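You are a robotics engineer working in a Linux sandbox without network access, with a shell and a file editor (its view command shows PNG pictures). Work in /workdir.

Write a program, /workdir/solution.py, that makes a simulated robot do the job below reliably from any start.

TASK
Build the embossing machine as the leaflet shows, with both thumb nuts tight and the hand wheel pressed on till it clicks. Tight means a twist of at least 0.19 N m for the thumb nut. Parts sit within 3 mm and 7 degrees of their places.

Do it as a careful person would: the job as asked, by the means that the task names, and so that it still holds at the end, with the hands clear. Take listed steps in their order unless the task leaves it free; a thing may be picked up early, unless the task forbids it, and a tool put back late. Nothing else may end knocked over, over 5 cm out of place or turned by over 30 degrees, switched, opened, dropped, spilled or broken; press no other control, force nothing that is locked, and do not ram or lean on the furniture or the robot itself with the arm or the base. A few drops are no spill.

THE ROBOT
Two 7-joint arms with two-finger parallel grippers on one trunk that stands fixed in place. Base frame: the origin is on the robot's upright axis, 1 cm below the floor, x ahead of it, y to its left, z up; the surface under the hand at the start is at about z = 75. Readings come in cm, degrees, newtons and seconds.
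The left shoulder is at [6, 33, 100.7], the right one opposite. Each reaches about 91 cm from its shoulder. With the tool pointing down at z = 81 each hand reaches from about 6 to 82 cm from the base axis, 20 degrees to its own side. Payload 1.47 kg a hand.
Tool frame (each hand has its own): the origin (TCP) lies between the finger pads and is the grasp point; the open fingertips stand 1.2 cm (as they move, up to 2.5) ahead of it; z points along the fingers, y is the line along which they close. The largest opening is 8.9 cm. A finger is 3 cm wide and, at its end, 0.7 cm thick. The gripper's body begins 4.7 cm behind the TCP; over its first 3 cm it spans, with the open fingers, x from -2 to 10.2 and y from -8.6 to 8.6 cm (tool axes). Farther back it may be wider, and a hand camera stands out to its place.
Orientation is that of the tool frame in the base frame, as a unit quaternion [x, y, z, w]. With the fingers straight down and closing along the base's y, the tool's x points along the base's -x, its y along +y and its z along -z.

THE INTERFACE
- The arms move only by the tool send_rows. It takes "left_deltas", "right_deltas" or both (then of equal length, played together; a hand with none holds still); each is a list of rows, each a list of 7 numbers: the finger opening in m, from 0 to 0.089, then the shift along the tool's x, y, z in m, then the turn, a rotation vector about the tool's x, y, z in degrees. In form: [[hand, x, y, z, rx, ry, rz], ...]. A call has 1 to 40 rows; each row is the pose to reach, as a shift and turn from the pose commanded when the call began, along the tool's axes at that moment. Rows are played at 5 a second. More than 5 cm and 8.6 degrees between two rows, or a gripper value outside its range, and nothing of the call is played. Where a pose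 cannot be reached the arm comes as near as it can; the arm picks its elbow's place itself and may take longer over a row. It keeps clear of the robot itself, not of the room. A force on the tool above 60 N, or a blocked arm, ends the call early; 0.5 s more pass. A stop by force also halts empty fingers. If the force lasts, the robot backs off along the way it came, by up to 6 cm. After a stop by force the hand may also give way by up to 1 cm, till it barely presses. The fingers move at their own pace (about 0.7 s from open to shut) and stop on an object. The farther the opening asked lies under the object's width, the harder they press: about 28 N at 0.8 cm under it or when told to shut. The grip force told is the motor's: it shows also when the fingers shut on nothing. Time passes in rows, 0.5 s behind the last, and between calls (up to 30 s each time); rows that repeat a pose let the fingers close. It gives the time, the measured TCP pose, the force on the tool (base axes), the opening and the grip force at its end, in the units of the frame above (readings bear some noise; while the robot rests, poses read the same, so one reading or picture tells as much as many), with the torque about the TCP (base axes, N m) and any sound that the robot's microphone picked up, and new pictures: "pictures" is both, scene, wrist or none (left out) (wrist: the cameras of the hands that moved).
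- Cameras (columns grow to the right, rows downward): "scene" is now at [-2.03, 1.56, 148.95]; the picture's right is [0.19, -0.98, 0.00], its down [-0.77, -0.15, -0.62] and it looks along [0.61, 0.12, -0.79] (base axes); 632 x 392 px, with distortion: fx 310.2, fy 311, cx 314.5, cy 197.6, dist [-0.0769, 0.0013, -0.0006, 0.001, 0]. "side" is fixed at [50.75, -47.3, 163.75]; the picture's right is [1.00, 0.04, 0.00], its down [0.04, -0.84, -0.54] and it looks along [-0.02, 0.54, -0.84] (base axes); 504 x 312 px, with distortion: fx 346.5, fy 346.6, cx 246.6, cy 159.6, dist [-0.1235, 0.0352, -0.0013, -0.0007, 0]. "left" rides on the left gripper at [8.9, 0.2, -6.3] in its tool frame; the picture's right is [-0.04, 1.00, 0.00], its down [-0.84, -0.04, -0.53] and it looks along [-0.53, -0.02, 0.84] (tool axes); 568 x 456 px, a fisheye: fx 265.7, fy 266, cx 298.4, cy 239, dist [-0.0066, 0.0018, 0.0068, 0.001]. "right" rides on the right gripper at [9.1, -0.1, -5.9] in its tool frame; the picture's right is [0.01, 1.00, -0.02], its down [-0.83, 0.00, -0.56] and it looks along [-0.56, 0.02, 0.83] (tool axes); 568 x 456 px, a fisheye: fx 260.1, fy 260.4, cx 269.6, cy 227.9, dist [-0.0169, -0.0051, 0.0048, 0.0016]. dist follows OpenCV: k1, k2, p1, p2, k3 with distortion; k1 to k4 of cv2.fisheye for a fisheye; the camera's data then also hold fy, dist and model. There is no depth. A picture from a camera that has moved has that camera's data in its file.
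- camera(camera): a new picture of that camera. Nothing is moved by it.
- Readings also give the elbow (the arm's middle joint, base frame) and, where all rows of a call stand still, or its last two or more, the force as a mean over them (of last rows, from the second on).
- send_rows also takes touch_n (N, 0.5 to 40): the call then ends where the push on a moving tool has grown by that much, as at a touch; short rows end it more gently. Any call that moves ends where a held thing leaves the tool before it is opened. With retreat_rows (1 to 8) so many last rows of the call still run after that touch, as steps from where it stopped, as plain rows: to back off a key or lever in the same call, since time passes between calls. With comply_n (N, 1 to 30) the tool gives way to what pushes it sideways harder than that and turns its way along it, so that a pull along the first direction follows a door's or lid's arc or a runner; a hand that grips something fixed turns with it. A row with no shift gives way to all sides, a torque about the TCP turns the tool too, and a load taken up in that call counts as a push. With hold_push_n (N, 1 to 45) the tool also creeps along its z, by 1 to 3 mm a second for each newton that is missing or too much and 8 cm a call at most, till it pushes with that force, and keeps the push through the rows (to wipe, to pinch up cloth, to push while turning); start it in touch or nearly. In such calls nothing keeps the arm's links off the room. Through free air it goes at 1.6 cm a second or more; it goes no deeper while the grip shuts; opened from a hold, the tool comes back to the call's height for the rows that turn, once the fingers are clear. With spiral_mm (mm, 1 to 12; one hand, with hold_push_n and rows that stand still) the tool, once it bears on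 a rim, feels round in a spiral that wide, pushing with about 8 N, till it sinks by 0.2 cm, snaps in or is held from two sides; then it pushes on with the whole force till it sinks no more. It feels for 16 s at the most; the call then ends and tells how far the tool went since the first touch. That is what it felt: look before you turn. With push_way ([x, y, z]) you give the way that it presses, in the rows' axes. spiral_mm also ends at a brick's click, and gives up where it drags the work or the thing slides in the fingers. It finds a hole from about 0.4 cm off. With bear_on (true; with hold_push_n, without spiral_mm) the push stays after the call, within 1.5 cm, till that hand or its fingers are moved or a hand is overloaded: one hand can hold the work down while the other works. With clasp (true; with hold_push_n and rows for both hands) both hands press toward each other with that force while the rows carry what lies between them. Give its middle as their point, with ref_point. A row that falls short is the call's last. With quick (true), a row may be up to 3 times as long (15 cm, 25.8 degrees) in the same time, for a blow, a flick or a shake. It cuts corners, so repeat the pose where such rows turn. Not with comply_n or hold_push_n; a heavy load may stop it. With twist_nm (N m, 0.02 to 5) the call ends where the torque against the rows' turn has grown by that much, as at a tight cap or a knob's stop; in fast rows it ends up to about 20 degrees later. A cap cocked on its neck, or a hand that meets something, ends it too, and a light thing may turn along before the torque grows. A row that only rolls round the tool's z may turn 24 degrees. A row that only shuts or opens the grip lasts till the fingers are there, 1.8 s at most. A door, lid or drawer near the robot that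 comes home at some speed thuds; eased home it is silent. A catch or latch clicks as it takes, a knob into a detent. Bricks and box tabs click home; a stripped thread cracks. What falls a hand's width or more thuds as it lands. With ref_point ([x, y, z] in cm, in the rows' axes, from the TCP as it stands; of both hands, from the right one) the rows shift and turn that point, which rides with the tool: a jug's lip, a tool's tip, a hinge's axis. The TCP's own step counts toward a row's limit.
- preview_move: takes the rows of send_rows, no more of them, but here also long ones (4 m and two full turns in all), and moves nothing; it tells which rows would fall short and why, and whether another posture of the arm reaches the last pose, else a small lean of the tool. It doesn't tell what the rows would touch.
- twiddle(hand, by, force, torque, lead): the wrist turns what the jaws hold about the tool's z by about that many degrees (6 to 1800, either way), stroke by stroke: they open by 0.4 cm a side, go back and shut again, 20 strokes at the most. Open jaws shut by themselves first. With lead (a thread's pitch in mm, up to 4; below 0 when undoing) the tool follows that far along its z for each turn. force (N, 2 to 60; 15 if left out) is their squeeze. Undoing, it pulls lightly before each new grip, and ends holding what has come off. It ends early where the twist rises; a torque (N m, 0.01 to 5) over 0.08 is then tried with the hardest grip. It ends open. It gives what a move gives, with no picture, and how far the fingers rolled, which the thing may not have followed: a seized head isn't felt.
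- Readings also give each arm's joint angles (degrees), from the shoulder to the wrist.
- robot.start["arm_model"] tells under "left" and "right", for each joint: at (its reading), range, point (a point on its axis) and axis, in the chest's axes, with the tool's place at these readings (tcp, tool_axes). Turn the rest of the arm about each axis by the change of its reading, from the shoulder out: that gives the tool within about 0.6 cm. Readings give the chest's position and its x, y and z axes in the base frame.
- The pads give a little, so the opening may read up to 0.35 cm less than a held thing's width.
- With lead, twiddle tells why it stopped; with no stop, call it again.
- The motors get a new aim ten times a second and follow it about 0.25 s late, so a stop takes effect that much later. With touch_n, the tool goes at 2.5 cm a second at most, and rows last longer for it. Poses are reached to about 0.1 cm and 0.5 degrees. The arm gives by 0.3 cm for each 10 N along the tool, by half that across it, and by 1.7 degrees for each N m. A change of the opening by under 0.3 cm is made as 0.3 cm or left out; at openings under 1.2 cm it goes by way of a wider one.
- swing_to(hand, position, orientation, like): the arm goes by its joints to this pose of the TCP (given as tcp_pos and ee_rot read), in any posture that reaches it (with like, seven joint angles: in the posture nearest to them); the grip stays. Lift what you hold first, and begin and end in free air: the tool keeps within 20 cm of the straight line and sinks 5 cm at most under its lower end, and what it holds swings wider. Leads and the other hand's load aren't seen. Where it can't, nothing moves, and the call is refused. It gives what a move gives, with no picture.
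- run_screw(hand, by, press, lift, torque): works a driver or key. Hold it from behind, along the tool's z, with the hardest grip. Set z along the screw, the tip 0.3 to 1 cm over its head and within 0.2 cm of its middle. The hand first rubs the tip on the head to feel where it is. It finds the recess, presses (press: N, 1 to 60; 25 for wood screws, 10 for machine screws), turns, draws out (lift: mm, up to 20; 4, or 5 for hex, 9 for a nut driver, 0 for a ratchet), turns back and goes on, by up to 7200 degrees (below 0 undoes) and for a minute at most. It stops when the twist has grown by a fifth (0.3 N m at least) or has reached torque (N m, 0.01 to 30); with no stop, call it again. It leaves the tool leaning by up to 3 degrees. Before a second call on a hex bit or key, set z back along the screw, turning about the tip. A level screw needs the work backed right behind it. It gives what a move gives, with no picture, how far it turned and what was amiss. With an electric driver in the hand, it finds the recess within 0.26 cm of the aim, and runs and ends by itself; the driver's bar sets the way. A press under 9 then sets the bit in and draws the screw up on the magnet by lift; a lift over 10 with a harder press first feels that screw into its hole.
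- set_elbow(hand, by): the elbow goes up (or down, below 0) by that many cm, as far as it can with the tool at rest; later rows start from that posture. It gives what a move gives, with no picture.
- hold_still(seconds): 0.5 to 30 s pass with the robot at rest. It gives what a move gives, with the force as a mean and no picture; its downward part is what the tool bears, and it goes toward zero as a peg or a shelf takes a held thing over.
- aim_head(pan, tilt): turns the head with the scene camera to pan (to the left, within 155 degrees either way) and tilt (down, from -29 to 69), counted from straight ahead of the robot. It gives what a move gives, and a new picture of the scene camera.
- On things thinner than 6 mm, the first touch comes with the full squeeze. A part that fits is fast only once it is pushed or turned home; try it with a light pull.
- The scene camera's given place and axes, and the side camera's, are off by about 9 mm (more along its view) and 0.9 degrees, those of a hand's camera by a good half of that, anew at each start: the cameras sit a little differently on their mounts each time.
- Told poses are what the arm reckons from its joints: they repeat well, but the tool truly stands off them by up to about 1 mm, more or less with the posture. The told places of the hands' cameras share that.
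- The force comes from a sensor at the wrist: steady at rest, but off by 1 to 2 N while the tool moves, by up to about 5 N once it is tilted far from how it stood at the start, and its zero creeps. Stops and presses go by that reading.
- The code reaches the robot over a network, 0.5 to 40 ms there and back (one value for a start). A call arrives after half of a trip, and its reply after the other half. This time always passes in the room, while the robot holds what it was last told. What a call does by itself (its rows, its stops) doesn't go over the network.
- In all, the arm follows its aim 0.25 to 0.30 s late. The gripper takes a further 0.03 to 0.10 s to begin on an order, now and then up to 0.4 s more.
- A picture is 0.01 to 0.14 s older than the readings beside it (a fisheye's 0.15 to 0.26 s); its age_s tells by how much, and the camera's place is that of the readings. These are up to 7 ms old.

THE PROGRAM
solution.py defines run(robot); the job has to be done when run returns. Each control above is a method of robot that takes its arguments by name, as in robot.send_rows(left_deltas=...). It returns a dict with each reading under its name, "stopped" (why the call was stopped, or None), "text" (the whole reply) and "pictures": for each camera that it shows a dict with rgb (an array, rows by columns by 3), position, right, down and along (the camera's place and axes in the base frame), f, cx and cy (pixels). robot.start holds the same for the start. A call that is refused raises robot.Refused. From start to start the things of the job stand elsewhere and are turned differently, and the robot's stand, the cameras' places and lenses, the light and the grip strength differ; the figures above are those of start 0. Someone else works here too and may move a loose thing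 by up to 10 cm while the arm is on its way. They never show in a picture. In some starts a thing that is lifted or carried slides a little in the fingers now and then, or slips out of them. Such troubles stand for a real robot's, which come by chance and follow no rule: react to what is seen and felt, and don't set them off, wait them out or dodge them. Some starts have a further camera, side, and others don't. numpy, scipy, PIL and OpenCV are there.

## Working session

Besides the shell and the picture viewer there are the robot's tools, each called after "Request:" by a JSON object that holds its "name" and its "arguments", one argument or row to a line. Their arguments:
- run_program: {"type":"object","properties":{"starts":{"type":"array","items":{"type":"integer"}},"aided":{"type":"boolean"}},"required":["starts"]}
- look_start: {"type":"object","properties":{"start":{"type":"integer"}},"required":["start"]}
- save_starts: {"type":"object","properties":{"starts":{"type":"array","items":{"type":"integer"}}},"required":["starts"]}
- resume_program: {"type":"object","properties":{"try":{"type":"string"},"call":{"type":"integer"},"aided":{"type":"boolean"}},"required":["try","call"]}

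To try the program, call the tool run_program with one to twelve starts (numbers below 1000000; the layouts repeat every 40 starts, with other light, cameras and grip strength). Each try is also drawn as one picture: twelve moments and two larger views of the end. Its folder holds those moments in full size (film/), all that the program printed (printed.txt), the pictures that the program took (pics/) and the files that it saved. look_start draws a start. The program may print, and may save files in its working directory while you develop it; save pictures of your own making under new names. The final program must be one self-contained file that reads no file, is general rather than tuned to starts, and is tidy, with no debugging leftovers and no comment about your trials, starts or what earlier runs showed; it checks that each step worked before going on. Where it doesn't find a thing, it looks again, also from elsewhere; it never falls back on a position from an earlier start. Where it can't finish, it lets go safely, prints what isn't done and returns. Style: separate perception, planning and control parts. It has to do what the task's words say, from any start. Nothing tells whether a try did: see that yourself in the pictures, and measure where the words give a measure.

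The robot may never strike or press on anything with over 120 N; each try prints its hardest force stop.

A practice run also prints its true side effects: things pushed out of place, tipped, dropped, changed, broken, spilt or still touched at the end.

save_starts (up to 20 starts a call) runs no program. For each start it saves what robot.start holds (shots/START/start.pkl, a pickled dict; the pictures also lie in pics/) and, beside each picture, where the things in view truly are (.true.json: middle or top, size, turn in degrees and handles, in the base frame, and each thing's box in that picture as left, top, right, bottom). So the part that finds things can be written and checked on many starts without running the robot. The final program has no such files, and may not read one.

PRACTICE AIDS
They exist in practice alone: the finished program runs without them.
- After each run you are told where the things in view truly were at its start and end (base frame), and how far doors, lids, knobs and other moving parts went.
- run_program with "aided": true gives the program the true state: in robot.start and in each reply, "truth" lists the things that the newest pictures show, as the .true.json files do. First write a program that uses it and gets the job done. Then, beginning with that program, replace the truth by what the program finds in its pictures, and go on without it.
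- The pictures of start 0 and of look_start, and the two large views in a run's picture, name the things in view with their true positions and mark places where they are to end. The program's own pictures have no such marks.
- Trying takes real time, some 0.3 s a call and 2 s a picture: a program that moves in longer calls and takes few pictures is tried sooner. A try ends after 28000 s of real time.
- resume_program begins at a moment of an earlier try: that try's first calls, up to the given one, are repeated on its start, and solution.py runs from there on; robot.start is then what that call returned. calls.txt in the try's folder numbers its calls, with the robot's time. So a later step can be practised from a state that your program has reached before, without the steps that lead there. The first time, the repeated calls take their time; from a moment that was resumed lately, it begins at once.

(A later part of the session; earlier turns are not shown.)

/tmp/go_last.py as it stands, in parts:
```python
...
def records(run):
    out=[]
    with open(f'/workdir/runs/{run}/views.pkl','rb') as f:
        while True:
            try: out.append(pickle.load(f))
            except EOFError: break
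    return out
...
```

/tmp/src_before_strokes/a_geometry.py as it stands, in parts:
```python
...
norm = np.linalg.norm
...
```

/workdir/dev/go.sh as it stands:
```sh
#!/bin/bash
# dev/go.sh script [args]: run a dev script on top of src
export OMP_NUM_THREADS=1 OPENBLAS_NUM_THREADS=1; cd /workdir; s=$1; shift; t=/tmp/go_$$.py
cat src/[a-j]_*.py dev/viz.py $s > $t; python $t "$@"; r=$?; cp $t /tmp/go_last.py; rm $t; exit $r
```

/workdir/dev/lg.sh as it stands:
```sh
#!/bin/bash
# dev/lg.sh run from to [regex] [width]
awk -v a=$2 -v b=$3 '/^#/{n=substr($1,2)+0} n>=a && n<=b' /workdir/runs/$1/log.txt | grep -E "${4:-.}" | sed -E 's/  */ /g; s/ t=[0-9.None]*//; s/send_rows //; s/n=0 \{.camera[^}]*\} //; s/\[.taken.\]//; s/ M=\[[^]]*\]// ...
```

Request:
{"name": "run_program", "arguments": {
  "starts": [63,64,65,67,68,69,70,71,72,73],
  "aided": true
}}

```text
start 63: the program ran to its end; ended at 1666 s after 853 calls; force stops 0; side effects: none; picture: runs/044_start63/film.png
truly, at the start (base frame, cm): long roller middle [67.2, 24.2, 77.8], turned 179.0 degrees; short roller middle [74.3, 25.0, 77.8], turned 179.0 degrees; top bridge middle [82.0, 26.7, 77.7], turned -107.0 degrees; bearing block middle [61.4, -18.5, 76.6], turned 78.0 degrees; bearing block middle [69.8, -25.1, 76.6], turned 7.0 degrees; bearing block middle [58.4, -31.3, 76.6], turned 50.0 degrees; bearing block middle [56.1, -34.8, 76.6], turned 150.0 degrees; feed platform middle [76.7, -23.8, 77.7], turned 77.0 degrees; feed platform middle [75.7, -32.6, 77.7], turned 174.0 degrees; thumb nut middle [65.6, -28.6, 76.3], turned 6.0 degrees; thumb nut middle [61.4, -36.2, 76.3], turned -26.0 degrees; hand wheel middle [66.3, -20.8, 79.1], turned 80.0 degrees; fittings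 board middle [69.0, -27.3, 77.7], turned -100.0 degrees; embosser frame middle [70.3, -0.2, 81.3], turned -118.0 degrees
truly, at the end (base frame, cm): long roller middle [65.4, 1.0, 79.8], turned 172.0 degrees; short roller middle [65.6, 1.7, 83.0], turned 172.0 degrees; top bridge middle [65.6, 1.3, 87.2], turned -98.0 degrees; bearing block middle [64.8, -4.0, 84.6], turned -98.0 degrees; bearing block middle [66.3, 7.0, 84.6], turned 82.0 degrees; bearing block middle [64.8, -3.9, 81.4], turned -98.0 degrees; bearing block middle [66.3, 6.9, 81.4], turned 82.0 degrees; feed platform middle [59.8, 2.2, 79.0], turned 82.0 degrees; feed platform middle [71.3, 0.6, 79.0], turned 82.0 degrees; thumb nut middle [66.5, -4.6, 87.3], turned -21.0 degrees; thumb nut middle [64.5, 7.4, 87.3], turned 174.0 degrees; hand wheel middle [64.2, -7.8, 79.8], turned 172.0 degrees
lower bearing block at the wheel end: the block is not where it was
The nut is tightened to 0.33 N m.
The nut is tightened to 0.33 N m.
The machine is built.

start 64: the program ran to its end; ended at 1429 s after 793 calls; force stops 0; side effects: none; picture: runs/044_start64/film.png
truly, at the start (base frame, cm): long roller middle [57.9, 11.0, 76.4], turned -11.0 degrees; short roller middle [64.9, 10.4, 76.4], turned 169.0 degrees; top bridge middle [72.6, 0.5, 75.7], turned 138.0 degrees; bearing block middle [51.7, -27.9, 75.2], turned -157.0 degrees; bearing block middle [50.1, -33.6, 75.2], turned 0.0 degrees; bearing block middle [47.5, -38.3, 75.2], turned -11.0 degrees; bearing block middle [53.5, -47.8, 75.2], turned 32.0 degrees; feed platform middle [64.0, -34.9, 76.3], turned 89.0 degrees; feed platform middle [61.7, -46.7, 76.3], turned 42.0 degrees; thumb nut middle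 [53.1, -39.9, 75.0], turned -92.0 degrees; thumb nut middle [49.1, -48.2, 75.0], turned 116.0 degrees; hand wheel middle [55.5, -33.8, 77.6], turned 69.0 degrees; fittings board middle [56.8, -40.3, 76.3], turned -111.0 degrees; roller board middle [65.7, 9.9, 74.8], turned -101.0 degrees; embosser frame middle [64.5, -19.2, 79.7], turned -105.0 degrees
truly, at the end (base frame, cm): long roller middle [57.7, -13.7, 78.3], turned -33.0 degrees; short roller middle [58.1, -13.0, 81.3], turned 147.0 degrees; top bridge middle [57.9, -13.3, 85.3], turned 57.0 degrees; bearing block middle [60.8, -8.9, 79.8], turned 57.0 degrees; bearing block middle [55.2, -17.6, 79.8], turned -123.0 degrees; bearing block middle [60.8, -8.8, 82.8], turned 57.0 degrees; bearing block middle [55.2, -17.6, 82.9], turned -123.0 degrees; feed platform middle [53.3, -10.3, 77.5], turned -122.0 degrees; feed platform middle [62.6, -16.3, 77.5], turned -123.0 degrees; thumb nut middle [56.4, -18.9, 85.4], turned -34.0 degrees; thumb nut middle [59.5, -7.7, 85.4], turned 180.0 degrees; hand wheel middle [53.1, -20.7, 78.3], turned -33.0 degrees
The nut is tightened to 0.33 N m.
The nut is tightened to 0.30 N m.
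The machine is built.

start 65: the program ran to its end; ended at 1736 s after 862 calls; force stops 0; side effects: none; picture: runs/044_start65/film.png
truly, at the start (base frame, cm): long roller middle [62.2, 26.5, 76.0], turned -167.0 degrees; short roller middle [68.9, 28.8, 76.0], turned -167.0 degrees; top bridge middle [77.9, 32.7, 75.9], turned 29.0 degrees; bearing block middle [62.5, -30.8, 74.8], turned 169.0 degrees; bearing block middle [73.9, -27.9, 74.8], turned 149.0 degrees; bearing block middle [65.4, -34.5, 74.8], turned 94.0 degrees; bearing block middle [66.4, -40.0, 74.8], turned -147.0 degrees; feed platform middle [75.5, -19.2, 75.9], turned 64.0 degrees; feed platform middle [79.1, -32.0, 75.9], turned -112.0 degrees; thumb nut middle [70.3, -29.7, 74.6], turned 25.0 degrees; thumb nut middle [70.8, -38.1, 74.6], turned 85.0 degrees; hand wheel middle [66.4, -23.1, 77.3], turned 113.0 degrees; embosser frame middle [72.0, 1.3, 79.5], turned -57.0 degrees; fittings board middle [72.2, -27.1, 75.9], turned -67.0 degrees; roller board middle [69.9, 28.8, 74.4], turned -77.0 degrees
truly, at the end (base frame, cm): long roller middle [63.5, 6.8, 78.1], turned -172.0 degrees; short roller middle [63.4, 7.6, 81.2], turned -173.0 degrees; top bridge middle [63.4, 7.1, 85.4], turned -83.0 degrees; bearing block middle [64.1, 2.0, 79.7], turned -82.0 degrees; bearing block middle [64.1, 2.0, 82.8], turned -83.0 degrees; bearing block middle [62.7, 12.8, 79.7], turned 97.0 degrees; bearing block middle [62.7, 12.8, 82.8], turned 97.0 degrees; feed platform middle [57.7, 6.5, 77.2], turned 97.0 degrees; feed platform middle [69.2, 8.1, 77.2], turned -83.0 degrees; thumb nut middle [66.0, 1.7, 85.5], turned 85.0 degrees; thumb nut middle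 [60.8, 12.8, 85.5], turned 10.0 degrees; hand wheel middle [64.6, -1.9, 78.1], turned 8.0 degrees
The nut is tightened to 0.36 N m.
thumb nut at the wheel end: the part is not seen in the fingers
The nut is tightened to 0.33 N m.
The machine is built.

start 67: the program ran to its end; ended at 2723 s after 1239 calls; force stops 0; side effects: none; picture: runs/044_start67/film.png
truly, at the start (base frame, cm): long roller middle [54.2, 21.5, 76.5], turned 175.0 degrees; short roller middle [60.6, 21.2, 76.5], turned 174.0 degrees; top bridge middle [70.1, 23.5, 76.5], turned 53.0 degrees; bearing block middle [56.5, -23.5, 75.4], turned -9.0 degrees; bearing block middle [49.6, -23.6, 75.4], turned -152.0 degrees; bearing block middle [59.2, -32.3, 75.4], turned 96.0 degrees; bearing block middle [47.4, -39.8, 75.4], turned 133.0 degrees; feed platform middle [62.8, -26.1, 76.5], turned 155.0 degrees; feed platform middle [63.3, -37.3, 76.5], turned 65.0 degrees; thumb nut middle [49.7, -33.8, 75.2], turned -113.0 degrees; thumb nut middle [55.9, -35.9, 75.2], turned 23.0 degrees; hand wheel middle [52.9, -26.9, 77.7], turned 95.0 degrees; fittings board middle [56.8, -32.0, 76.5], turned -85.0 degrees; embosser frame middle [64.6, -1.3, 79.7], turned -72.0 degrees; roller board middle [61.6, 21.3, 75.0], turned -95.0 degrees
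truly, at the end (base frame, cm): long roller middle [57.0, -0.1, 78.4], turned 178.0 degrees; short roller middle [57.0, 0.6, 81.4], turned 178.0 degrees; top bridge middle [57.1, 0.3, 85.1], turned -92.0 degrees; bearing block middle [57.2, 5.4, 82.8], turned 88.0 degrees; bearing block middle [56.9, -4.6, 82.8], turned -92.0 degrees; bearing block middle [56.9, -4.6, 79.9], turned -92.0 degrees; bearing block middle [57.3, 5.4, 79.9], turned 88.0 degrees; feed platform middle [51.7, 0.5, 77.6], turned -92.0 degrees; feed platform middle [62.4, 0.1, 77.6], turned 88.0 degrees; thumb nut middle [55.6, 5.7, 85.2], turned -50.0 degrees; thumb nut middle [58.5, -5.1, 85.2], turned -56.0 degrees; hand wheel middle [56.7, -8.2, 78.4], turned 175.0 degrees; fittings board middle [51.0, -27.7, 76.5], turned -76.0 degrees
lower bearing block at the wheel end: the right arm did not arrive: stopped in row 10 (right hand): the held thing left the tool; the commanded pose is now the measured one
upper bearing block at the wheel end: the block is not where it was
upper bearing block at the wheel end: the block is not where it was
upper bearing block at the wheel end: the block is not where it was
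upper bearing block at the wheel end: the block is not where it was
upper bearing block at the wheel end: the block is not where it was
upper bearing block at the wheel end: the block is not where it was
upper bearing block at the wheel end: the block is not where it was
upper bearing block at the wheel end: the block is not where it was
The nut is tightened to 0.34 N m.
The nut is tightened to 0.31 N m.
rear feed platform: the right arm did not arrive: stopped in row 9 (right hand): the held thing left the tool; the commanded pose is now the measured one
rear feed platform: the platform is not where it was
front feed platform: the platform is not where it was
front feed platform: the part is not seen in the fingers
front feed platform: the right arm did not arrive: stopped in row 40 (right hand): the held thing left the tool; the commanded pose is now the measured one
hand wheel: the wheel is not where it was
The machine is built.

start 68: the program ran to its end; ended at 1470 s after 782 calls; force stops 0; side effects: none; picture: runs/044_start68/film.png
truly, at the start (base frame, cm): long roller middle [61.5, 33.7, 77.1], turned -5.0 degrees; short roller middle [67.9, 33.9, 77.1], turned -5.0 degrees; top bridge middle [76.0, 34.6, 77.0], turned 87.0 degrees; bearing block middle [54.2, -10.8, 75.4], turned 76.0 degrees; bearing block middle [54.6, -17.1, 75.4], turned -101.0 degrees; bearing block middle [67.9, -23.9, 76.0], turned -70.0 degrees; bearing block middle [76.2, -20.6, 76.0], turned -10.0 degrees; feed platform middle [71.3, -14.0, 77.0], turned 102.0 degrees; feed platform middle [73.0, -24.0, 77.0], turned 96.0 degrees; thumb nut middle [67.2, -20.7, 75.8], turned 115.0 degrees; thumb nut middle [61.8, -25.5, 75.8], turned 20.0 degrees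; hand wheel middle [63.3, -13.7, 78.2], turned 95.0 degrees; fittings board middle [67.2, -18.7, 77.0], turned -85.0 degrees; embosser frame middle [69.0, 4.5, 80.2], turned -65.0 degrees; roller board middle [69.0, 33.6, 75.6], turned -95.0 degrees
truly, at the end (base frame, cm): long roller middle [56.5, 3.2, 78.9], turned 0.0 degrees; short roller middle [56.5, 3.9, 81.8], turned 0.0 degrees; top bridge middle [56.6, 3.6, 85.5], turned -90.0 degrees; bearing block middle [56.5, 8.7, 80.4], turned 90.0 degrees; bearing block middle [56.5, -1.2, 80.4], turned -89.0 degrees; bearing block middle [56.5, 8.7, 83.2], turned 91.0 degrees; bearing block middle [56.5, -1.3, 83.2], turned -91.0 degrees; feed platform middle [51.3, 3.6, 78.2], turned 91.0 degrees; feed platform middle [61.8, 3.7, 78.2], turned 90.0 degrees; thumb nut middle [54.9, 8.9, 85.6], turned -26.0 degrees; thumb nut middle [58.2, -1.6, 85.6], turned -26.0 degrees; hand wheel middle [56.6, -4.7, 78.9], turned 1.0 degrees
The nut is tightened to 0.33 N m.
The nut is tightened to 0.36 N m.
The machine is built.

start 69: the program ran to its end; ended at 1493 s after 817 calls; force stops 0; side effects: none; picture: runs/044_start69/film.png
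truly, at the start (base frame, cm): long roller middle [51.2, 34.1, 76.2], turned -7.0 degrees; short roller middle [57.6, 34.1, 76.2], turned -7.0 degrees; top bridge middle [67.1, 35.0, 76.2], turned 69.0 degrees; bearing block middle [62.2, -8.3, 75.1], turned 29.0 degrees; bearing block middle [54.1, -16.8, 75.1], turned 101.0 degrees; bearing block middle [55.2, -21.1, 75.1], turned 129.0 degrees; bearing block middle [55.6, -24.6, 75.1], turned 18.0 degrees; feed platform middle [67.2, -13.3, 76.1], turned -178.0 degrees; feed platform middle [68.8, -21.3, 76.1], turned -33.0 degrees; thumb nut middle [60.2, -19.9, 74.9], turned 144.0 degrees; thumb nut middle [59.7, -24.4, 74.9], turned 83.0 degrees; hand wheel middle [58.6, -13.3, 77.4], turned 96.0 degrees; fittings board middle [62.6, -18.3, 76.1], turned -84.0 degrees; embosser frame middle [62.4, 9.5, 79.3], turned -97.0 degrees; roller board middle [58.6, 33.7, 74.7], turned -97.0 degrees
truly, at the end (base frame, cm): long roller middle [54.7, 7.3, 78.1], turned -7.0 degrees; short roller middle [54.8, 8.0, 80.9], turned -7.0 degrees; top bridge middle [54.8, 7.7, 84.6], turned -97.0 degrees; bearing block middle [54.2, 2.9, 82.3], turned -96.0 degrees; bearing block middle [55.4, 12.7, 82.3], turned 83.0 degrees; bearing block middle [54.2, 2.9, 79.5], turned -98.0 degrees; bearing block middle [55.4, 12.7, 79.5], turned 81.0 degrees; feed platform middle [60.0, 7.1, 77.3], turned -96.0 degrees; feed platform middle [49.6, 8.4, 77.3], turned 83.0 degrees; thumb nut middle [53.8, 13.1, 84.7], turned -142.0 degrees; thumb nut middle [55.8, 2.3, 84.7], turned -66.0 degrees; hand wheel middle [53.7, -0.6, 78.1], turned 173.0 degrees
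The nut is tightened to 0.37 N m.
The nut is tightened to 0.33 N m.
rear feed platform: the part has shifted too far in the fingers
The machine is built.

start 70: the program ran to its end; ended at 1253 s after 666 calls; force stops 0; side effects: none; picture: runs/044_start70/film.png
truly, at the start (base frame, cm): long roller middle [51.9, 18.4, 76.8], turned 171.0 degrees; short roller middle [58.9, 18.1, 76.8], turned 171.0 degrees; top bridge middle [68.0, 17.7, 76.8], turned -107.0 degrees; bearing block middle [43.0, -24.0, 75.6], turned -87.0 degrees; bearing block middle [40.5, -28.3, 75.6], turned 14.0 degrees; bearing block middle [38.9, -42.3, 75.6], turned -41.0 degrees; bearing block middle [51.0, -43.6, 75.6], turned -51.0 degrees; feed platform middle [56.9, -29.1, 76.7], turned -167.0 degrees; feed platform middle [58.1, -39.3, 76.7], turned -53.0 degrees; thumb nut middle [40.1, -38.7, 75.4], turned 12.0 degrees; thumb nut middle [49.9, -37.9, 75.4], turned 73.0 degrees; hand wheel middle [46.7, -28.0, 78.1], turned 81.0 degrees; fittings board middle [49.4, -34.4, 76.7], turned -99.0 degrees; embosser frame middle [57.3, -8.6, 80.2], turned -138.0 degrees; roller board middle [59.8, 17.7, 75.2], turned -99.0 degrees
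truly, at the end (base frame, cm): long roller middle [57.7, -9.3, 78.8], turned 140.0 degrees; short roller middle [58.3, -8.7, 82.0], turned 140.0 degrees; top bridge middle [58.0, -9.0, 86.0], turned 50.0 degrees; bearing block middle [54.6, -13.0, 80.4], turned -130.0 degrees; bearing block middle [61.6, -4.7, 83.5], turned 50.0 degrees; bearing block middle [54.6, -13.0, 83.5], turned -131.0 degrees; bearing block middle [61.6, -4.7, 80.4], turned 49.0 degrees; feed platform middle [53.7, -5.1, 78.0], turned 50.0 degrees; feed platform middle [62.5, -12.6, 78.0], turned -130.0 degrees; thumb nut middle [60.4, -3.4, 86.1], turned -149.0 degrees; thumb nut middle [55.7, -14.5, 86.1], turned -13.0 degrees; hand wheel middle [52.1, -15.9, 78.8], turned 133.0 degrees; fittings board middle [49.4, -34.4, 76.7], turned -99.0 degrees
The nut is tightened to 0.34 N m.
The nut is tightened to 0.37 N m.
The machine is built.

start 71: the program ran to its end; ended at 1681 s after 715 calls; force stops 0; side effects: none; picture: runs/044_start71/film.png
truly, at the start (base frame, cm): long roller middle [64.9, 22.2, 77.5], turned -5.0 degrees; short roller middle [71.2, 22.4, 77.5], turned -5.0 degrees; top bridge middle [79.0, 19.2, 77.5], turned -99.0 degrees; bearing block middle [60.2, -28.9, 76.5], turned 76.0 degrees; bearing block middle [47.2, -20.6, 75.9], turned -124.0 degrees; bearing block middle [49.3, -39.9, 76.5], turned 38.0 degrees; bearing block middle [57.1, -39.5, 76.5], turned -35.0 degrees; feed platform middle [65.1, -29.2, 77.4], turned 80.0 degrees; feed platform middle [66.3, -40.5, 77.2], turned -75.0 degrees; thumb nut middle [51.9, -33.9, 76.2], turned 108.0 degrees; thumb nut middle [52.5, -37.9, 76.2], turned -74.0 degrees; hand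 wheel middle [55.3, -27.0, 78.7], turned 86.0 degrees; embosser frame middle [63.4, -1.7, 80.6], turned -73.0 degrees; fittings board middle [58.3, -32.5, 77.4], turned -94.0 degrees; roller board middle [72.3, 22.0, 76.0], turned -95.0 degrees
truly, at the end (base frame, cm): long roller middle [60.2, -5.2, 79.3], turned 16.0 degrees; short roller middle [60.0, -4.5, 82.2], turned 16.0 degrees; top bridge middle [78.9, 19.3, 77.5], turned -99.0 degrees; bearing block middle [60.2, -28.9, 76.5], turned 76.0 degrees; bearing block middle [58.7, 0.0, 80.8], turned 106.0 degrees; bearing block middle [58.7, 0.0, 83.6], turned 106.0 degrees; feed platform middle [62.2, -28.6, 77.4], turned 80.0 degrees; feed platform middle [40.1, -45.0, 76.9], turned 120.0 degrees; thumb nut middle [51.9, -33.9, 76.2], turned 108.0 degrees; thumb nut middle [52.5, -37.9, 76.2], turned -74.0 degrees; hand wheel middle [55.3, -27.0, 78.6], turned 86.0 degrees
upper bearing block at the gear end: the fingers met something on their way to the block
upper bearing block at the gear end: the block is not where it was
upper bearing block at the wheel end: the block is not where it was
upper bearing block at the wheel end: no block is to be seen
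upper bearing block at the wheel end: no block is to be seen
Not done: upper bearing block at the wheel end, top bridge, thumb nut at the gear end, thumb nut at the wheel end, rear feed platform, front feed platform, hand wheel

start 72: the program ran to its end; ended at 1571 s after 836 calls; force stops 0; side effects: none; picture: runs/044_start72/film.png
truly, at the start (base frame, cm): long roller middle [50.3, 27.4, 77.2], turned 176.0 degrees; short roller middle [57.4, 27.7, 77.2], turned 176.0 degrees; top bridge middle [64.1, 28.2, 77.2], turned -104.0 degrees; bearing block middle [61.4, -28.4, 76.0], turned -167.0 degrees; bearing block middle [51.3, -21.5, 76.0], turned 92.0 degrees; bearing block middle [57.8, -31.0, 76.0], turned 126.0 degrees; bearing block middle [50.5, -38.2, 76.0], turned 150.0 degrees; feed platform middle [67.6, -26.1, 77.1], turned -75.0 degrees; feed platform middle [72.2, -36.3, 77.1], turned 121.0 degrees; thumb nut middle [61.1, -36.9, 75.8], turned 171.0 degrees; thumb nut middle [51.0, -34.3, 75.8], turned -13.0 degrees; hand wheel middle [58.2, -23.8, 78.5], turned 85.0 degrees; embosser frame middle [66.2, 0.0, 80.7], turned -35.0 degrees; roller board middle [58.3, 27.3, 75.6], turned -94.0 degrees; fittings board middle [61.4, -30.1, 77.1], turned -95.0 degrees
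truly, at the end (base frame, cm): long roller middle [56.2, -1.2, 79.3], turned -125.0 degrees; short roller middle [55.6, -0.7, 82.5], turned -125.0 degrees; top bridge middle [55.9, -0.9, 86.6], turned -36.0 degrees; bearing block middle [51.3, 2.3, 84.1], turned 145.0 degrees; bearing block middle [51.3, 2.3, 80.9], turned 145.0 degrees; bearing block middle [60.2, -4.0, 84.1], turned -35.0 degrees; bearing block middle [60.2, -4.0, 80.9], turned -35.0 degrees; feed platform middle [52.5, -5.7, 78.4], turned 144.0 degrees; feed platform middle [59.3, 3.9, 78.4], turned 145.0 degrees; thumb nut middle [61.7, -2.8, 86.7], turned -90.0 degrees; thumb nut middle [50.0, 1.0, 86.7], turned -47.0 degrees; hand wheel middle [63.5, -6.2, 79.3], turned -125.0 degrees
upper bearing block at the wheel end: the right arm did not arrive: stopped in row 29 (right hand): the held thing left the tool; the commanded pose is now the measured one
The nut is tightened to 0.36 N m.
The nut is tightened to 0.36 N m.
The machine is built.

start 73: the program ran to its end; ended at 1298 s after 701 calls; force stops 0; side effects: none; picture: runs/044_start73/film.png
truly, at the start (base frame, cm): long roller middle [56.4, 26.3, 77.2], turned 170.0 degrees; short roller middle [63.2, 25.8, 77.2], turned 170.0 degrees; top bridge middle [69.5, 25.9, 77.2], turned 74.0 degrees; bearing block middle [56.6, -24.5, 76.1], turned -106.0 degrees; bearing block middle [47.8, -12.8, 76.1], turned -148.0 degrees; bearing block middle [48.7, -30.1, 76.1], turned 23.0 degrees; bearing block middle [44.9, -30.9, 76.1], turned 106.0 degrees; feed platform middle [63.7, -21.6, 77.1], turned -88.0 degrees; feed platform middle [59.8, -32.3, 77.1], turned 62.0 degrees; thumb nut middle [48.9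, -24.2, 75.8], turned -144.0 degrees; thumb nut middle [53.1, -29.7, 75.8], turned 120.0 degrees; hand wheel middle [52.6, -18.6, 78.5], turned 76.0 degrees; embosser frame middle [59.4, -0.2, 80.6], turned -113.0 degrees; fittings board middle [54.7, -25.0, 77.1], turned -104.0 degrees; roller board middle [64.1, 25.4, 75.6], turned -100.0 degrees; embosser leaflet middle [89.5, -0.5, 87.7], turned -103.0 degrees
truly, at the end (base frame, cm): long roller middle [58.6, 1.4, 79.2], turned 155.0 degrees; short roller middle [58.9, 2.1, 82.3], turned 155.0 degrees; top bridge middle [58.9, 1.8, 86.2], turned -115.0 degrees; bearing block middle [56.6, -2.9, 80.7], turned -115.0 degrees; feed platform middle [53.7, 4.1, 78.4], turned 65.0 degrees; feed platform middle [63.9, -0.6, 78.4], turned 65.0 degrees; thumb nut middle [58.1, -4.1, 86.3], turned 25.0 degrees; thumb nut middle [59.6, 7.6, 86.3], turned 148.0 degrees; hand wheel middle [55.0, -6.3, 79.2], turned 151.0 degrees
The nut is tightened to 0.37 N m.
The nut is tightened to 0.34 N m.
The machine is built.
```

```bash
cd /workdir && grep -n "=====" runs/044_start67/log.txt | grep -v hover | awk '{printf "%s%s:%s ", $3,$4,$(NF-2)}'; echo; dev/lg.sh 044_start67 240 560 '>> (sight|found|TROU|weight|lower|sits)|stopped' 190 | head -70
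```

```text
longroller:51 lowerbearing:92 lowerbearing:120 lowerbearing:155 shortroller:220 upperbearing:249 upperbearing:301 upperbearing:336 upperbearing:360 upperbearing:382 upperbearing:406 upperbearing:430 upperbearing:455 upperbearing:480 upperbearing:505 topbridge:575 thumbnut:605 thumbnut:775 rearfeed:965 rearfeed:979 rearfeed:1004 frontfeed:1050 frontfeed:1062 frontfeed:1097 frontfeed:1098 handwheel:1170 handwheel:1179 builtcall:1237 
#245 left n=32 {'touch_n': 6.0} p=[59.47, -2.52, 82.87] F=[-0.2, 1.3, -0.1] w=2.56/27.9 q=[38, 43, -6, 78, 4, 60, -39] ["stopped in row 31 (left hand) touch
>> lower (0, 0) [-0.07 0.02 -0.07]
>> sits 0.68 [ 0.09 0.01 -0.07] [-0.44 -1.86 0.24] e [-0.23 0.05 -0.07] yaw 0.6 tilt 90
>> sight block 0.73 0.77 [ 0.01 0.04 -0.02 0. 0. 1.31] e [ 0.04 -0.03 -0.05] yaw 0.5 tilt 0
>> sight block 0.75 0.8 [ 0.01 -0.04 -0.02 0. 0. -0.02] e [-0. -0.01 -0.04] yaw 0.6 tilt 0
>> weight block 0.13
#271 right n=19 {'touch_n': 4.0} p=[52.55, -15.92, 76.96] F=[0.3, -0.7, 0.2] w=1.36/28.1 q=[12, 23, 8, 123, -6, 34, 54] ["stopped in row 17 (right hand) touch
>> sight block 0.44 0.59 [-0.01 0.01 -0.08 0. -0. 1.02] e [ 0.03 -0. 0. ] yaw -1.2 tilt 0
>> sight block 0.51 0.79 [-0.03 -0. 0.02 -0. 0. 0.01] e [ 0.01 0.02 -0.02] yaw -1.2 tilt 0
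>> weight block -0.05
>> lower (0, 0) [ 0. 0.03 -0.19]
>> sits 0.76 [ 0.08 -0.03 -0.07] [-0.22 -0.74 1.1 ] e [-0.02 0.01 -0.12] yaw -0.5 tilt 0
>> sight block 0.63 0.7 [ 0.04 0.02 -0.09 0.04 -0.09 -0. ] e [ 0.07 -0.02 -0.08] yaw 0.2 tilt 90
>> sight block 0.57 0.55 [ 0.01 -0.05 -0.05 -0.08 0.18 0. ] e [ 0.06 -0.08 -0.03] yaw 0.0 tilt 90
>> weight block -0.03
#321 right n=19 {'touch_n': 4.0} p=[52.6, -15.0, 76.85] F=[-0.1, -0.4, 0.1] w=1.96/27.7 q=[44, 38, -1, 111, -63, 70, 148] ["stopped in row 17 (right hand) touch
>> sight block 0.64 0.61 [ 0.06 0.01 0.03 -1.1 3.88 -1.51] e [ 0.03 -0.02 0. ] yaw -22.2 tilt 90
>> sight block 0.45 0.0 [ 0.02 0.02 0.01 0.45 -3.89 1.49] e [ 0.05 -0.03 -0.05] yaw -21.8 tilt 90
>> TROUBLE the block is not where it was
>> found block [(0.44, 90, [53.5, -16.5, 74.6])]
>> sight block 0.47 0.68 [ 0.05 0. -0.07 -2.23 6. 5.3 ] e [-0.06 -0.01 0.02] yaw 39.8 tilt 90
>> sight block 0.41 0.0 [ 0. 0.07 0.05 0.54 -0.05 0.06] e [-0.02 0.06 0.02] yaw 40.3 tilt 90
>> TROUBLE the block is not where it was
>> found block [(0.53, 90, [53.5, -16.4, 74.6])]
>> sight block 0.41 0.62 [ 0.11 -0.04 0.04 -3.05 0. 0. ] e [ 0.03 -0.02 -0.02] yaw -2.4 tilt 90
>> sight block 0.23 0.0 [-0.03 0.05 -0.03 1. 0. -0. ] e [ 0. -0.06 -0.05] yaw -1.4 tilt 90
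>> TROUBLE the block is not where it was
>> found block [(0.47, 90, [53.5, -16.4, 74.6])]
>> sight block 0.61 0.63 [ 0.11 0.09 0.06 -0.1 0. 0. ] e [ 0.02 -0.03 -0.02] yaw -1.5 tilt 90
>> sight block 0.4 0.0 [-0.03 -0.01 -0. -0.04 -0. 0. ] e [ 0.04 -0.03 -0.05] yaw -1.5 tilt 90
>> TROUBLE the block is not where it was
>> found block [(0.53, 90, [53.5, -16.4, 74.6])]
>> sight block 0.71 0.66 [ 0.17 0.1 0.12 -0.48 2.34 3.05] e [-0.03 0.03 0.08] yaw -39.0 tilt 90
>> sight block 0.65 0.0 [-0.02 -0.05 -0.07 0.04 0.4 -1.6 ] e [ 0.03 -0.03 0.07] yaw 26.4 tilt 90
>> TROUBLE the block is not where it was
>> found block [(0.46, 90, [53.5, -16.4, 74.6])]
>> sight block 0.56 0.52 [ 0.06 -0.09 -0.03 -2. 0. 0. ] e [ 0.05 -0.03 -0.07] yaw -1.7 tilt 90
>> sight block 0.41 0.0 [-0.01 0.02 -0.01 0.55 -0. -0. ] e [ 0.05 -0.02 -0.08] yaw -1.1 tilt 90
>> TROUBLE the block is not where it was
>> found block [(0.45, 90, [53.5, -16.4, 74.6])]
>> sight block 0.58 0.51 [ 0.12 0.07 0.04 -0.59 -0. 0. ] e [ 0.02 -0.02 -0.01] yaw -0.9 tilt 90
>> sight block 0.4 0.0 [-0.04 -0.03 -0.03 -0.24 0. 0. ] e [ 0.05 -0.04 -0.05] yaw -1.2 tilt 90
>> TROUBLE the block is not where it was
>> found block [(0.49, 90, [53.5, -16.4, 74.6])]
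>> sight block 0.59 0.53 [ 0.1 0.07 0.06 -0.02 0. 0. ] e [ 0.02 -0.01 -0.03] yaw -1.6 tilt 90
>> sight block 0.39 0.0 [-0.04 -0.03 -0.03 0.64 -0. -0. ] e [ 0.07 -0.03 -0.07] yaw -0.9 tilt 90
>> TROUBLE the block is not where it was
>> found block [(0.44, 90, [53.4, -16.4, 74.6])]
>> sight block 0.72 0.61 [ 0.14 0.13 -0.05 0.52 1.68 7.36] e [-0.02 -0.01 0.04] yaw -15.3 tilt 90
>> sight block 0.65 0.53 [ 0.03 0.05 0.01 -0.45 -0.66 0.08] e [-0.08 -0.01 0.06] yaw -10.3 tilt 90
>> weight block 0.36
#541 left n=19 {'touch_n': 4.0} p=[51.11, -16.55, 77.02] F=[0.0, -0.7, -0.5] w=1.8/28.1 q=[52, 44, 0, 93, -47, 33, -90] ["stopped in row 17 (left hand) touch
>> sight block 0.65 0.56 [-0.33 0.16 -0.06 -0. -0. -2.18] e [ 0.11 -0. -0.02] yaw -0.6 tilt 180
>> sight block 0.55 0.32 [0.03 0.01 0. 0. 0. 0.04] e [ 0.1 -0.03 -0.02] yaw -0.6 tilt 180
```

View /workdir/runs/044_start67/film.png

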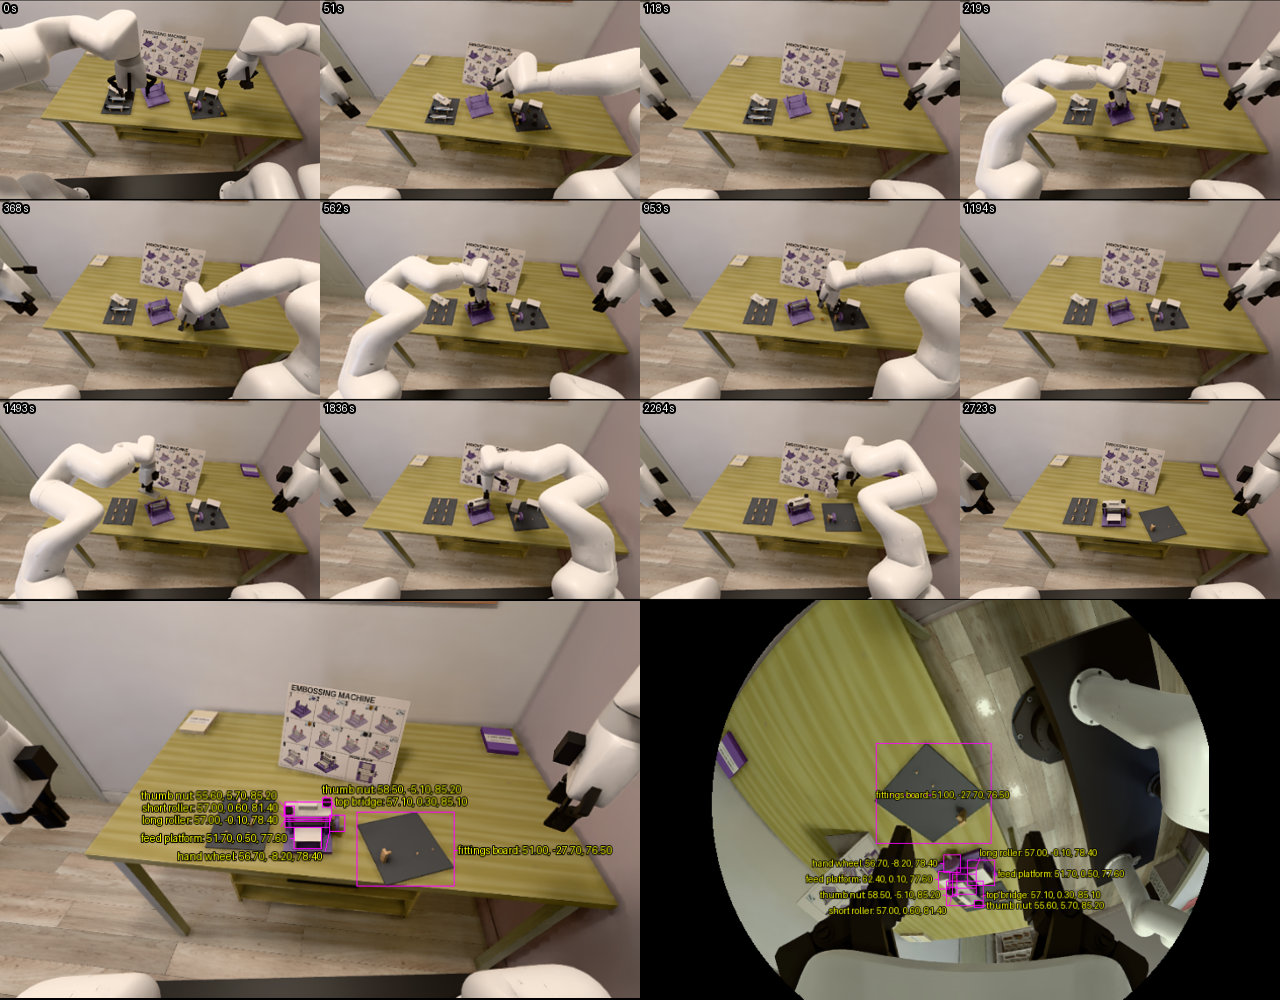

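```bash
cd /workdir && dev/lg.sh 044_start67 330 336 'camera'; dev/lg.sh 044_start67 355 360 'camera';  dev/lg.sh 044_start67 965 1100 '>> (sight|found|TROU|weight|lower|sits|tight|load)|stopped|camera' 190 | cut -c1-170 | head -70; cat dev/ov.py
```

```text
#330 camera right view 71 
#336 camera left view 72 
#356 camera right view 77 
#360 camera right view 78 
#965 camera right view 152 
>> sits 0.81 [ 0.05 -0.03 0.02] [-0.36 0.59 -0.22] e [ 0.12 -0.04 0.02] yaw 11.5 tilt 0
#968 camera right view 153 
#971 camera right view 154 
>> sight platform 0.87 0.81 [-0.04 -0. -0.09 0.28 0.34 -0.1 ] e [ 0.06 -0.02 0.09] yaw 0.2 tilt 0
#974 camera right view 155 
>> sight platform 0.9 0.95 [-0. -0.02 0. -0. 0. 0.32] e [ 0.08 -0.04 0.09] yaw -0.1 tilt 0
>> weight platform 0.25
#979 right n=36 p=[63.27, -26.13, 97.12] F=[0.4, -0.3, -0.9] w=6.48/0.0 q=[-1, 21, 10, 90, -4, 69, -56] ['heard: thud', 'stopped in row 9 (right hand): the held thing lef
>> TROUBLE the right arm did not arrive: stopped in row 9 (right hand): the held thing left the tool
#983 camera right view 156 
#987 camera right view 157 
>> sits 0.0 [-0.01 -0.04 0.06] [-1.91 -1.69 -0.32] e [29.74 -3.41 -0.88] yaw 30.5 tilt 90
#990 camera right view 158 
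#993 camera right view 159 
#997 camera right view 160 
>> found platform [(0.46, 4, [63.1, -40.7, 76.1])]
#1000 camera right view 161 
#1004 camera right view 162 
>> sight platform 0.16 0.2 [-0.84 -1.32 -0.24 -0.53 -3.27 -0.63] e [ 1.62 -1.66 -0.06] yaw 0.3 tilt 5
>> TROUBLE the platform is not where it was
#1007 camera right view 163 
#1010 camera right view 164 
>> sits 0.0 [-0.05 -0.01 -0.48] [-0.07 0.81 0.41] e [29.77 -3.35 -0.88] yaw 30.6 tilt 90
#1014 camera right view 165 
#1018 camera right view 166 
#1022 camera right view 167 
>> found platform [(0.66, 90, [71.4, -29.8, 76.7])]
#1025 camera right view 168 
#1029 camera right view 169 
>> sight platform 0.79 0.67 [-0.04 0.04 0. 0.02 -0. 0.33] e [-0.01 -0.04 0.1 ] yaw -0.5 tilt 5
#1032 camera right view 170 
>> sight platform 0.78 0.71 [ 0.03 0.02 0.04 0.53 -0.38 0.06] e [ 0.01 -0.04 0.05] yaw -0.6 tilt 5
>> weight platform 0.31
#1040 camera right view 171 
>> load 0.77 [ 0. 0.04 -0.37 0.71 -0. 0.01] e [ 0.05 -0.07 0. ] yaw 0.5 tilt 0
#1043 camera right view 172 
>> load 0.85 [-0.01 -0. -0. 0. -0. -0. ] e [ 0. -0.08 -0.04] yaw 0.5 tilt 0
#1046 right n=19 {'touch_n': 6.0} p=[64.68, -0.73, 80.0] F=[0.1, -0.2, -0.1] w=7.96/28.1 q=[22, 50, 10, 71, -9, 59, 14] ["stopped in row 19 (right hand) touch
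>> lower (0, 0) [0.01 0.01 0.1 ]
#1050 camera right view 173 
>> sits 0.82 [-0.04 0.04 0.06] [ 0.44 -0.21 0.23] e [ 0.03 -0.06 0.02] yaw -0.4 tilt 0
#1053 camera right view 174 
#1057 camera right view 175 
>> sight platform 0.74 0.73 [ 0.04 0. -0.02 0.01 -0.09 0. ] e [ 0.02 -0.09 -0.01] yaw 0.1 tilt 90
#1062 camera right view 176 
>> sight platform 0.44 0.01 [-0. -0. 0. -0. 0.06 -0. ] e [-3.26 4.14 -0.31] yaw -44.0 tilt 90
>> TROUBLE the platform is not where it was
#1065 camera right view 177 
#1069 camera right view 178 
#1073 camera right view 179 
>> found platform [(0.58, 90, [74.3, -25.4, 76.4])]
#1076 camera right view 180 
#1081 camera right view 181 
>> sight platform 0.65 0.71 [-0.01 0. 0.02 0. 0.12 0. ] e [ 0.01 0.01 -0.02] yaw -0.6 tilt 90
#1086 camera right view 182 
>> sight platform 0.63 0.68 [ 0.01 0. 0.02 -0. 0.09 0. ] e [-0. 0.03 -0.02] yaw -0.7 tilt 90
>> weight platform 0.37
#1094 camera right view 183 
>> load 0.09 [-0. -0.01 0.14 0. -0. 0. ] e [-0.03 -0.34 2.08] yaw -1.4 tilt 71
#1097 camera right view 184 
>> load 0.17 [ 0. 0.42 -0.05 5.54 0. 0.01] e [ 0.03 -0.16 2.27] yaw -1.3 tilt 71
>> TROUBLE the part is not seen in the fingers
#1098 right n=40 p=[45.97, -14.53, 79.64] F=[0.1, 0.0, -0.4] w=6.48/0.0 q=[-6, 43, 54, 109, -57, 90, -15] ['stopped in row 40 (right hand): the held thing left the tool
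>> TROUBLE the right arm did not arrive: stopped in row 40 (right hand): the held thing left the tool
# dev/go.sh dev/ov.py run idx [cols size]: logged views with the state known at the next view drawn in
R=records(sys.argv[1]); idx=eval(sys.argv[2]); cols=int(sys.argv[3]) if len(sys.argv)>3 else 3; size=int(sys.argv[4]) if len(sys.argv)>4 else 560; ims=[]
for i in idx:
    v=mkview(R[i]); st=R[i]['state']; bs=[]
    if st:
        w=unpack(st); bs=w.things()
        if v.tool is not None and st['arms'][v.tag]['load']: l=Body(*st['arms'][v.tag]['load']); bs=[l.at(v.tool@l.pose)]+bs
    im=np.ascontiguousarray(draw(v,bs,size,focus='all',dots=len(sys.argv)<6)[size//10:-size//10]); cv2.putText(im,str(i),(5,20),0,.7,(0,255,0),2); ims.append(im)
save(tile(ims,cols))
```

```bash
cd /workdir && dev/go.sh dev/ov.py 044_start67 "[72,78,155,160,176,184]" 3 520; cat > dev/brd.py <<'EOF'
R=records(sys.argv[1]); last=None
for i,r in enumerate(R):
    for t in r['truth'] or []:
        if t['name']==sys.argv[2] and (last is None or norm(np.subtract(t['centre'],last))>.3): print(i,t['centre'],t['yaw']); last=t['centre']
EOF
dev/go.sh dev/brd.py 044_start67 "fittings board"; dev/lg.sh 044_start67 1098 1240 '>> (sight|found|TROU|weight|lower|sits|tight|load|=====)|stopped|camera' 190 | cut -c1-170 | head -70
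```

```text
1 [56.8, -32.0, 76.5] -85.0
176 [55.8, -28.0, 76.5] -91.0
182 [51.0, -27.7, 76.5] -76.0
#1098 right n=40 p=[45.97, -14.53, 79.64] F=[0.1, 0.0, -0.4] w=6.48/0.0 q=[-6, 43, 54, 109, -57, 90, -15] ['stopped in row 40 (right hand): the held thing left the tool
>> TROUBLE the right arm did not arrive: stopped in row 40 (right hand): the held thing left the tool
>> ===== front feed platform call 1098 cpu 309
#1102 camera right view 185 
#1106 camera right view 186 
>> sits 0.0 [-0.1 0.23 0.13] [-4.53 -0.72 0.22] e [ 5.93 -4.3 -0.37] yaw -15.0 tilt 90
#1109 camera right view 187 
#1112 camera right view 188 
#1115 camera right view 189 
>> found platform [(0.19, 0, [51.5, -2.7, 77.5])]
#1119 camera right view 190 
#1123 camera right view 191 
#1126 camera right view 192 
>> found platform [(0.12, 6, [61.6, -31.8, 74.1])]
#1129 camera right view 193 
#1132 camera right view 194 
#1136 camera right view 195 
>> found platform [(0.39, 89, [47.0, -5.0, 77.1])]
#1142 camera left view 196 
#1146 camera left view 197 
>> sight platform 0.69 0.87 [ 0.17 0.12 0.13 0.19 -1.04 2.24] e [ 0. 0.01 -0.02] yaw -0.1 tilt 90
#1151 camera left view 198 
>> sight platform 0.48 0.16 [-0.01 0. 0. 0.04 0.16 0. ] e [-0.3 0.11 -0.02] yaw 2.7 tilt 90
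>> weight platform 0.38
>> tight way 0.79 1.62 1.37
#1160 camera left view 199 
>> load 0.7 [-0.01 -0.25 -0.35 -1.28 0.02 0.02] e [-0.04 0.06 -0.05] yaw 0.3 tilt 2
#1163 camera left view 200 
>> load 0.72 [-0.02 -0. 0.02 0. -0. 0.01] e [-0.04 0.09 -0.09] yaw 0.0 tilt 0
>> ===== front feed platform hover call 1164 cpu 369
#1166 left n=19 {'touch_n': 6.0} p=[51.17, 0.47, 79.91] F=[0.2, -0.3, 0.1] w=7.96/27.5 q=[36, 23, 0, 124, -60, 18, -91] ["stopped in row 18 (left hand) touch
>> lower (0, 0) [0.07 0.03 0.13]
#1170 camera left view 201 
>> sits 0.54 [0.05 0.02 0.07] [-0.87 -0.13 0.6 ] e [-0.02 0.07 0.02] yaw 0.3 tilt 0
>> ===== hand wheel call 1170 cpu 374
#1176 camera right view 202 
#1179 camera right view 203 
>> sight wheel 0.01 0.01 [ 1.26 0.1 0.06 -0.05 -0. 1.16] e [-4.45 -6.99 -0.16] yaw 9.1 tilt 97
>> TROUBLE the wheel is not where it was
>> ===== hand wheel call 1179 cpu 376
#1182 camera right view 204 
#1185 camera right view 205 
#1189 camera right view 206 
>> found wheel [(0.66, 7, [46.3, -23.2, 77.7])]
#1192 camera right view 207 
#1195 camera right view 208 
>> sight wheel 0.67 0.69 [-0.02 0.02 -0. 0.02 0. -0.13] e [ 0.1 -0.04 -0.05] yaw 0.8 tilt 97
#1198 camera right view 209 
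>> sight wheel 0.69 0.73 [ 0.01 -0.01 0. 0. 0. -0.01] e [ 0.1 -0.03 -0.05] yaw 0.8 tilt 97
>> weight wheel 0.21
#1205 camera right view 210 
>> load 0.63 [ 0.09 -0.02 -0.07 -0. -0.01 -0.01] e [ 0.03 0.01 -0.07] yaw 2.3 tilt 90
#1208 camera right view 211 
>> load 0.72 [-0.05 0.02 -0.02 -0. 0. 0. ] e [ 0.05 0.01 -0.04] yaw 41.2 tilt 89
>> ===== hand wheel hover call 1209 cpu 383
>> tight way 2.02 3.0 2.21
#1214 right n=34 {'touch_n': 6.0} p=[56.73, -8.58, 79.84] F=[0.5, -1.1, -2.8] w=5.16/27.8 q=[26, 28, -3, 110, 17, 39, 102] ["stopped in row 30 (right hand) touch
#1237 camera right view 212 
>> sits 0.78 [ 0.09 -0.01 -0.03] [0.03 0.57 0.12] e [ 0.1 -0.04 -0.14] yaw -2.9 tilt 90
>> ===== built call 1237 cpu 388
>> tight way 1.0 1.11 3.0
```

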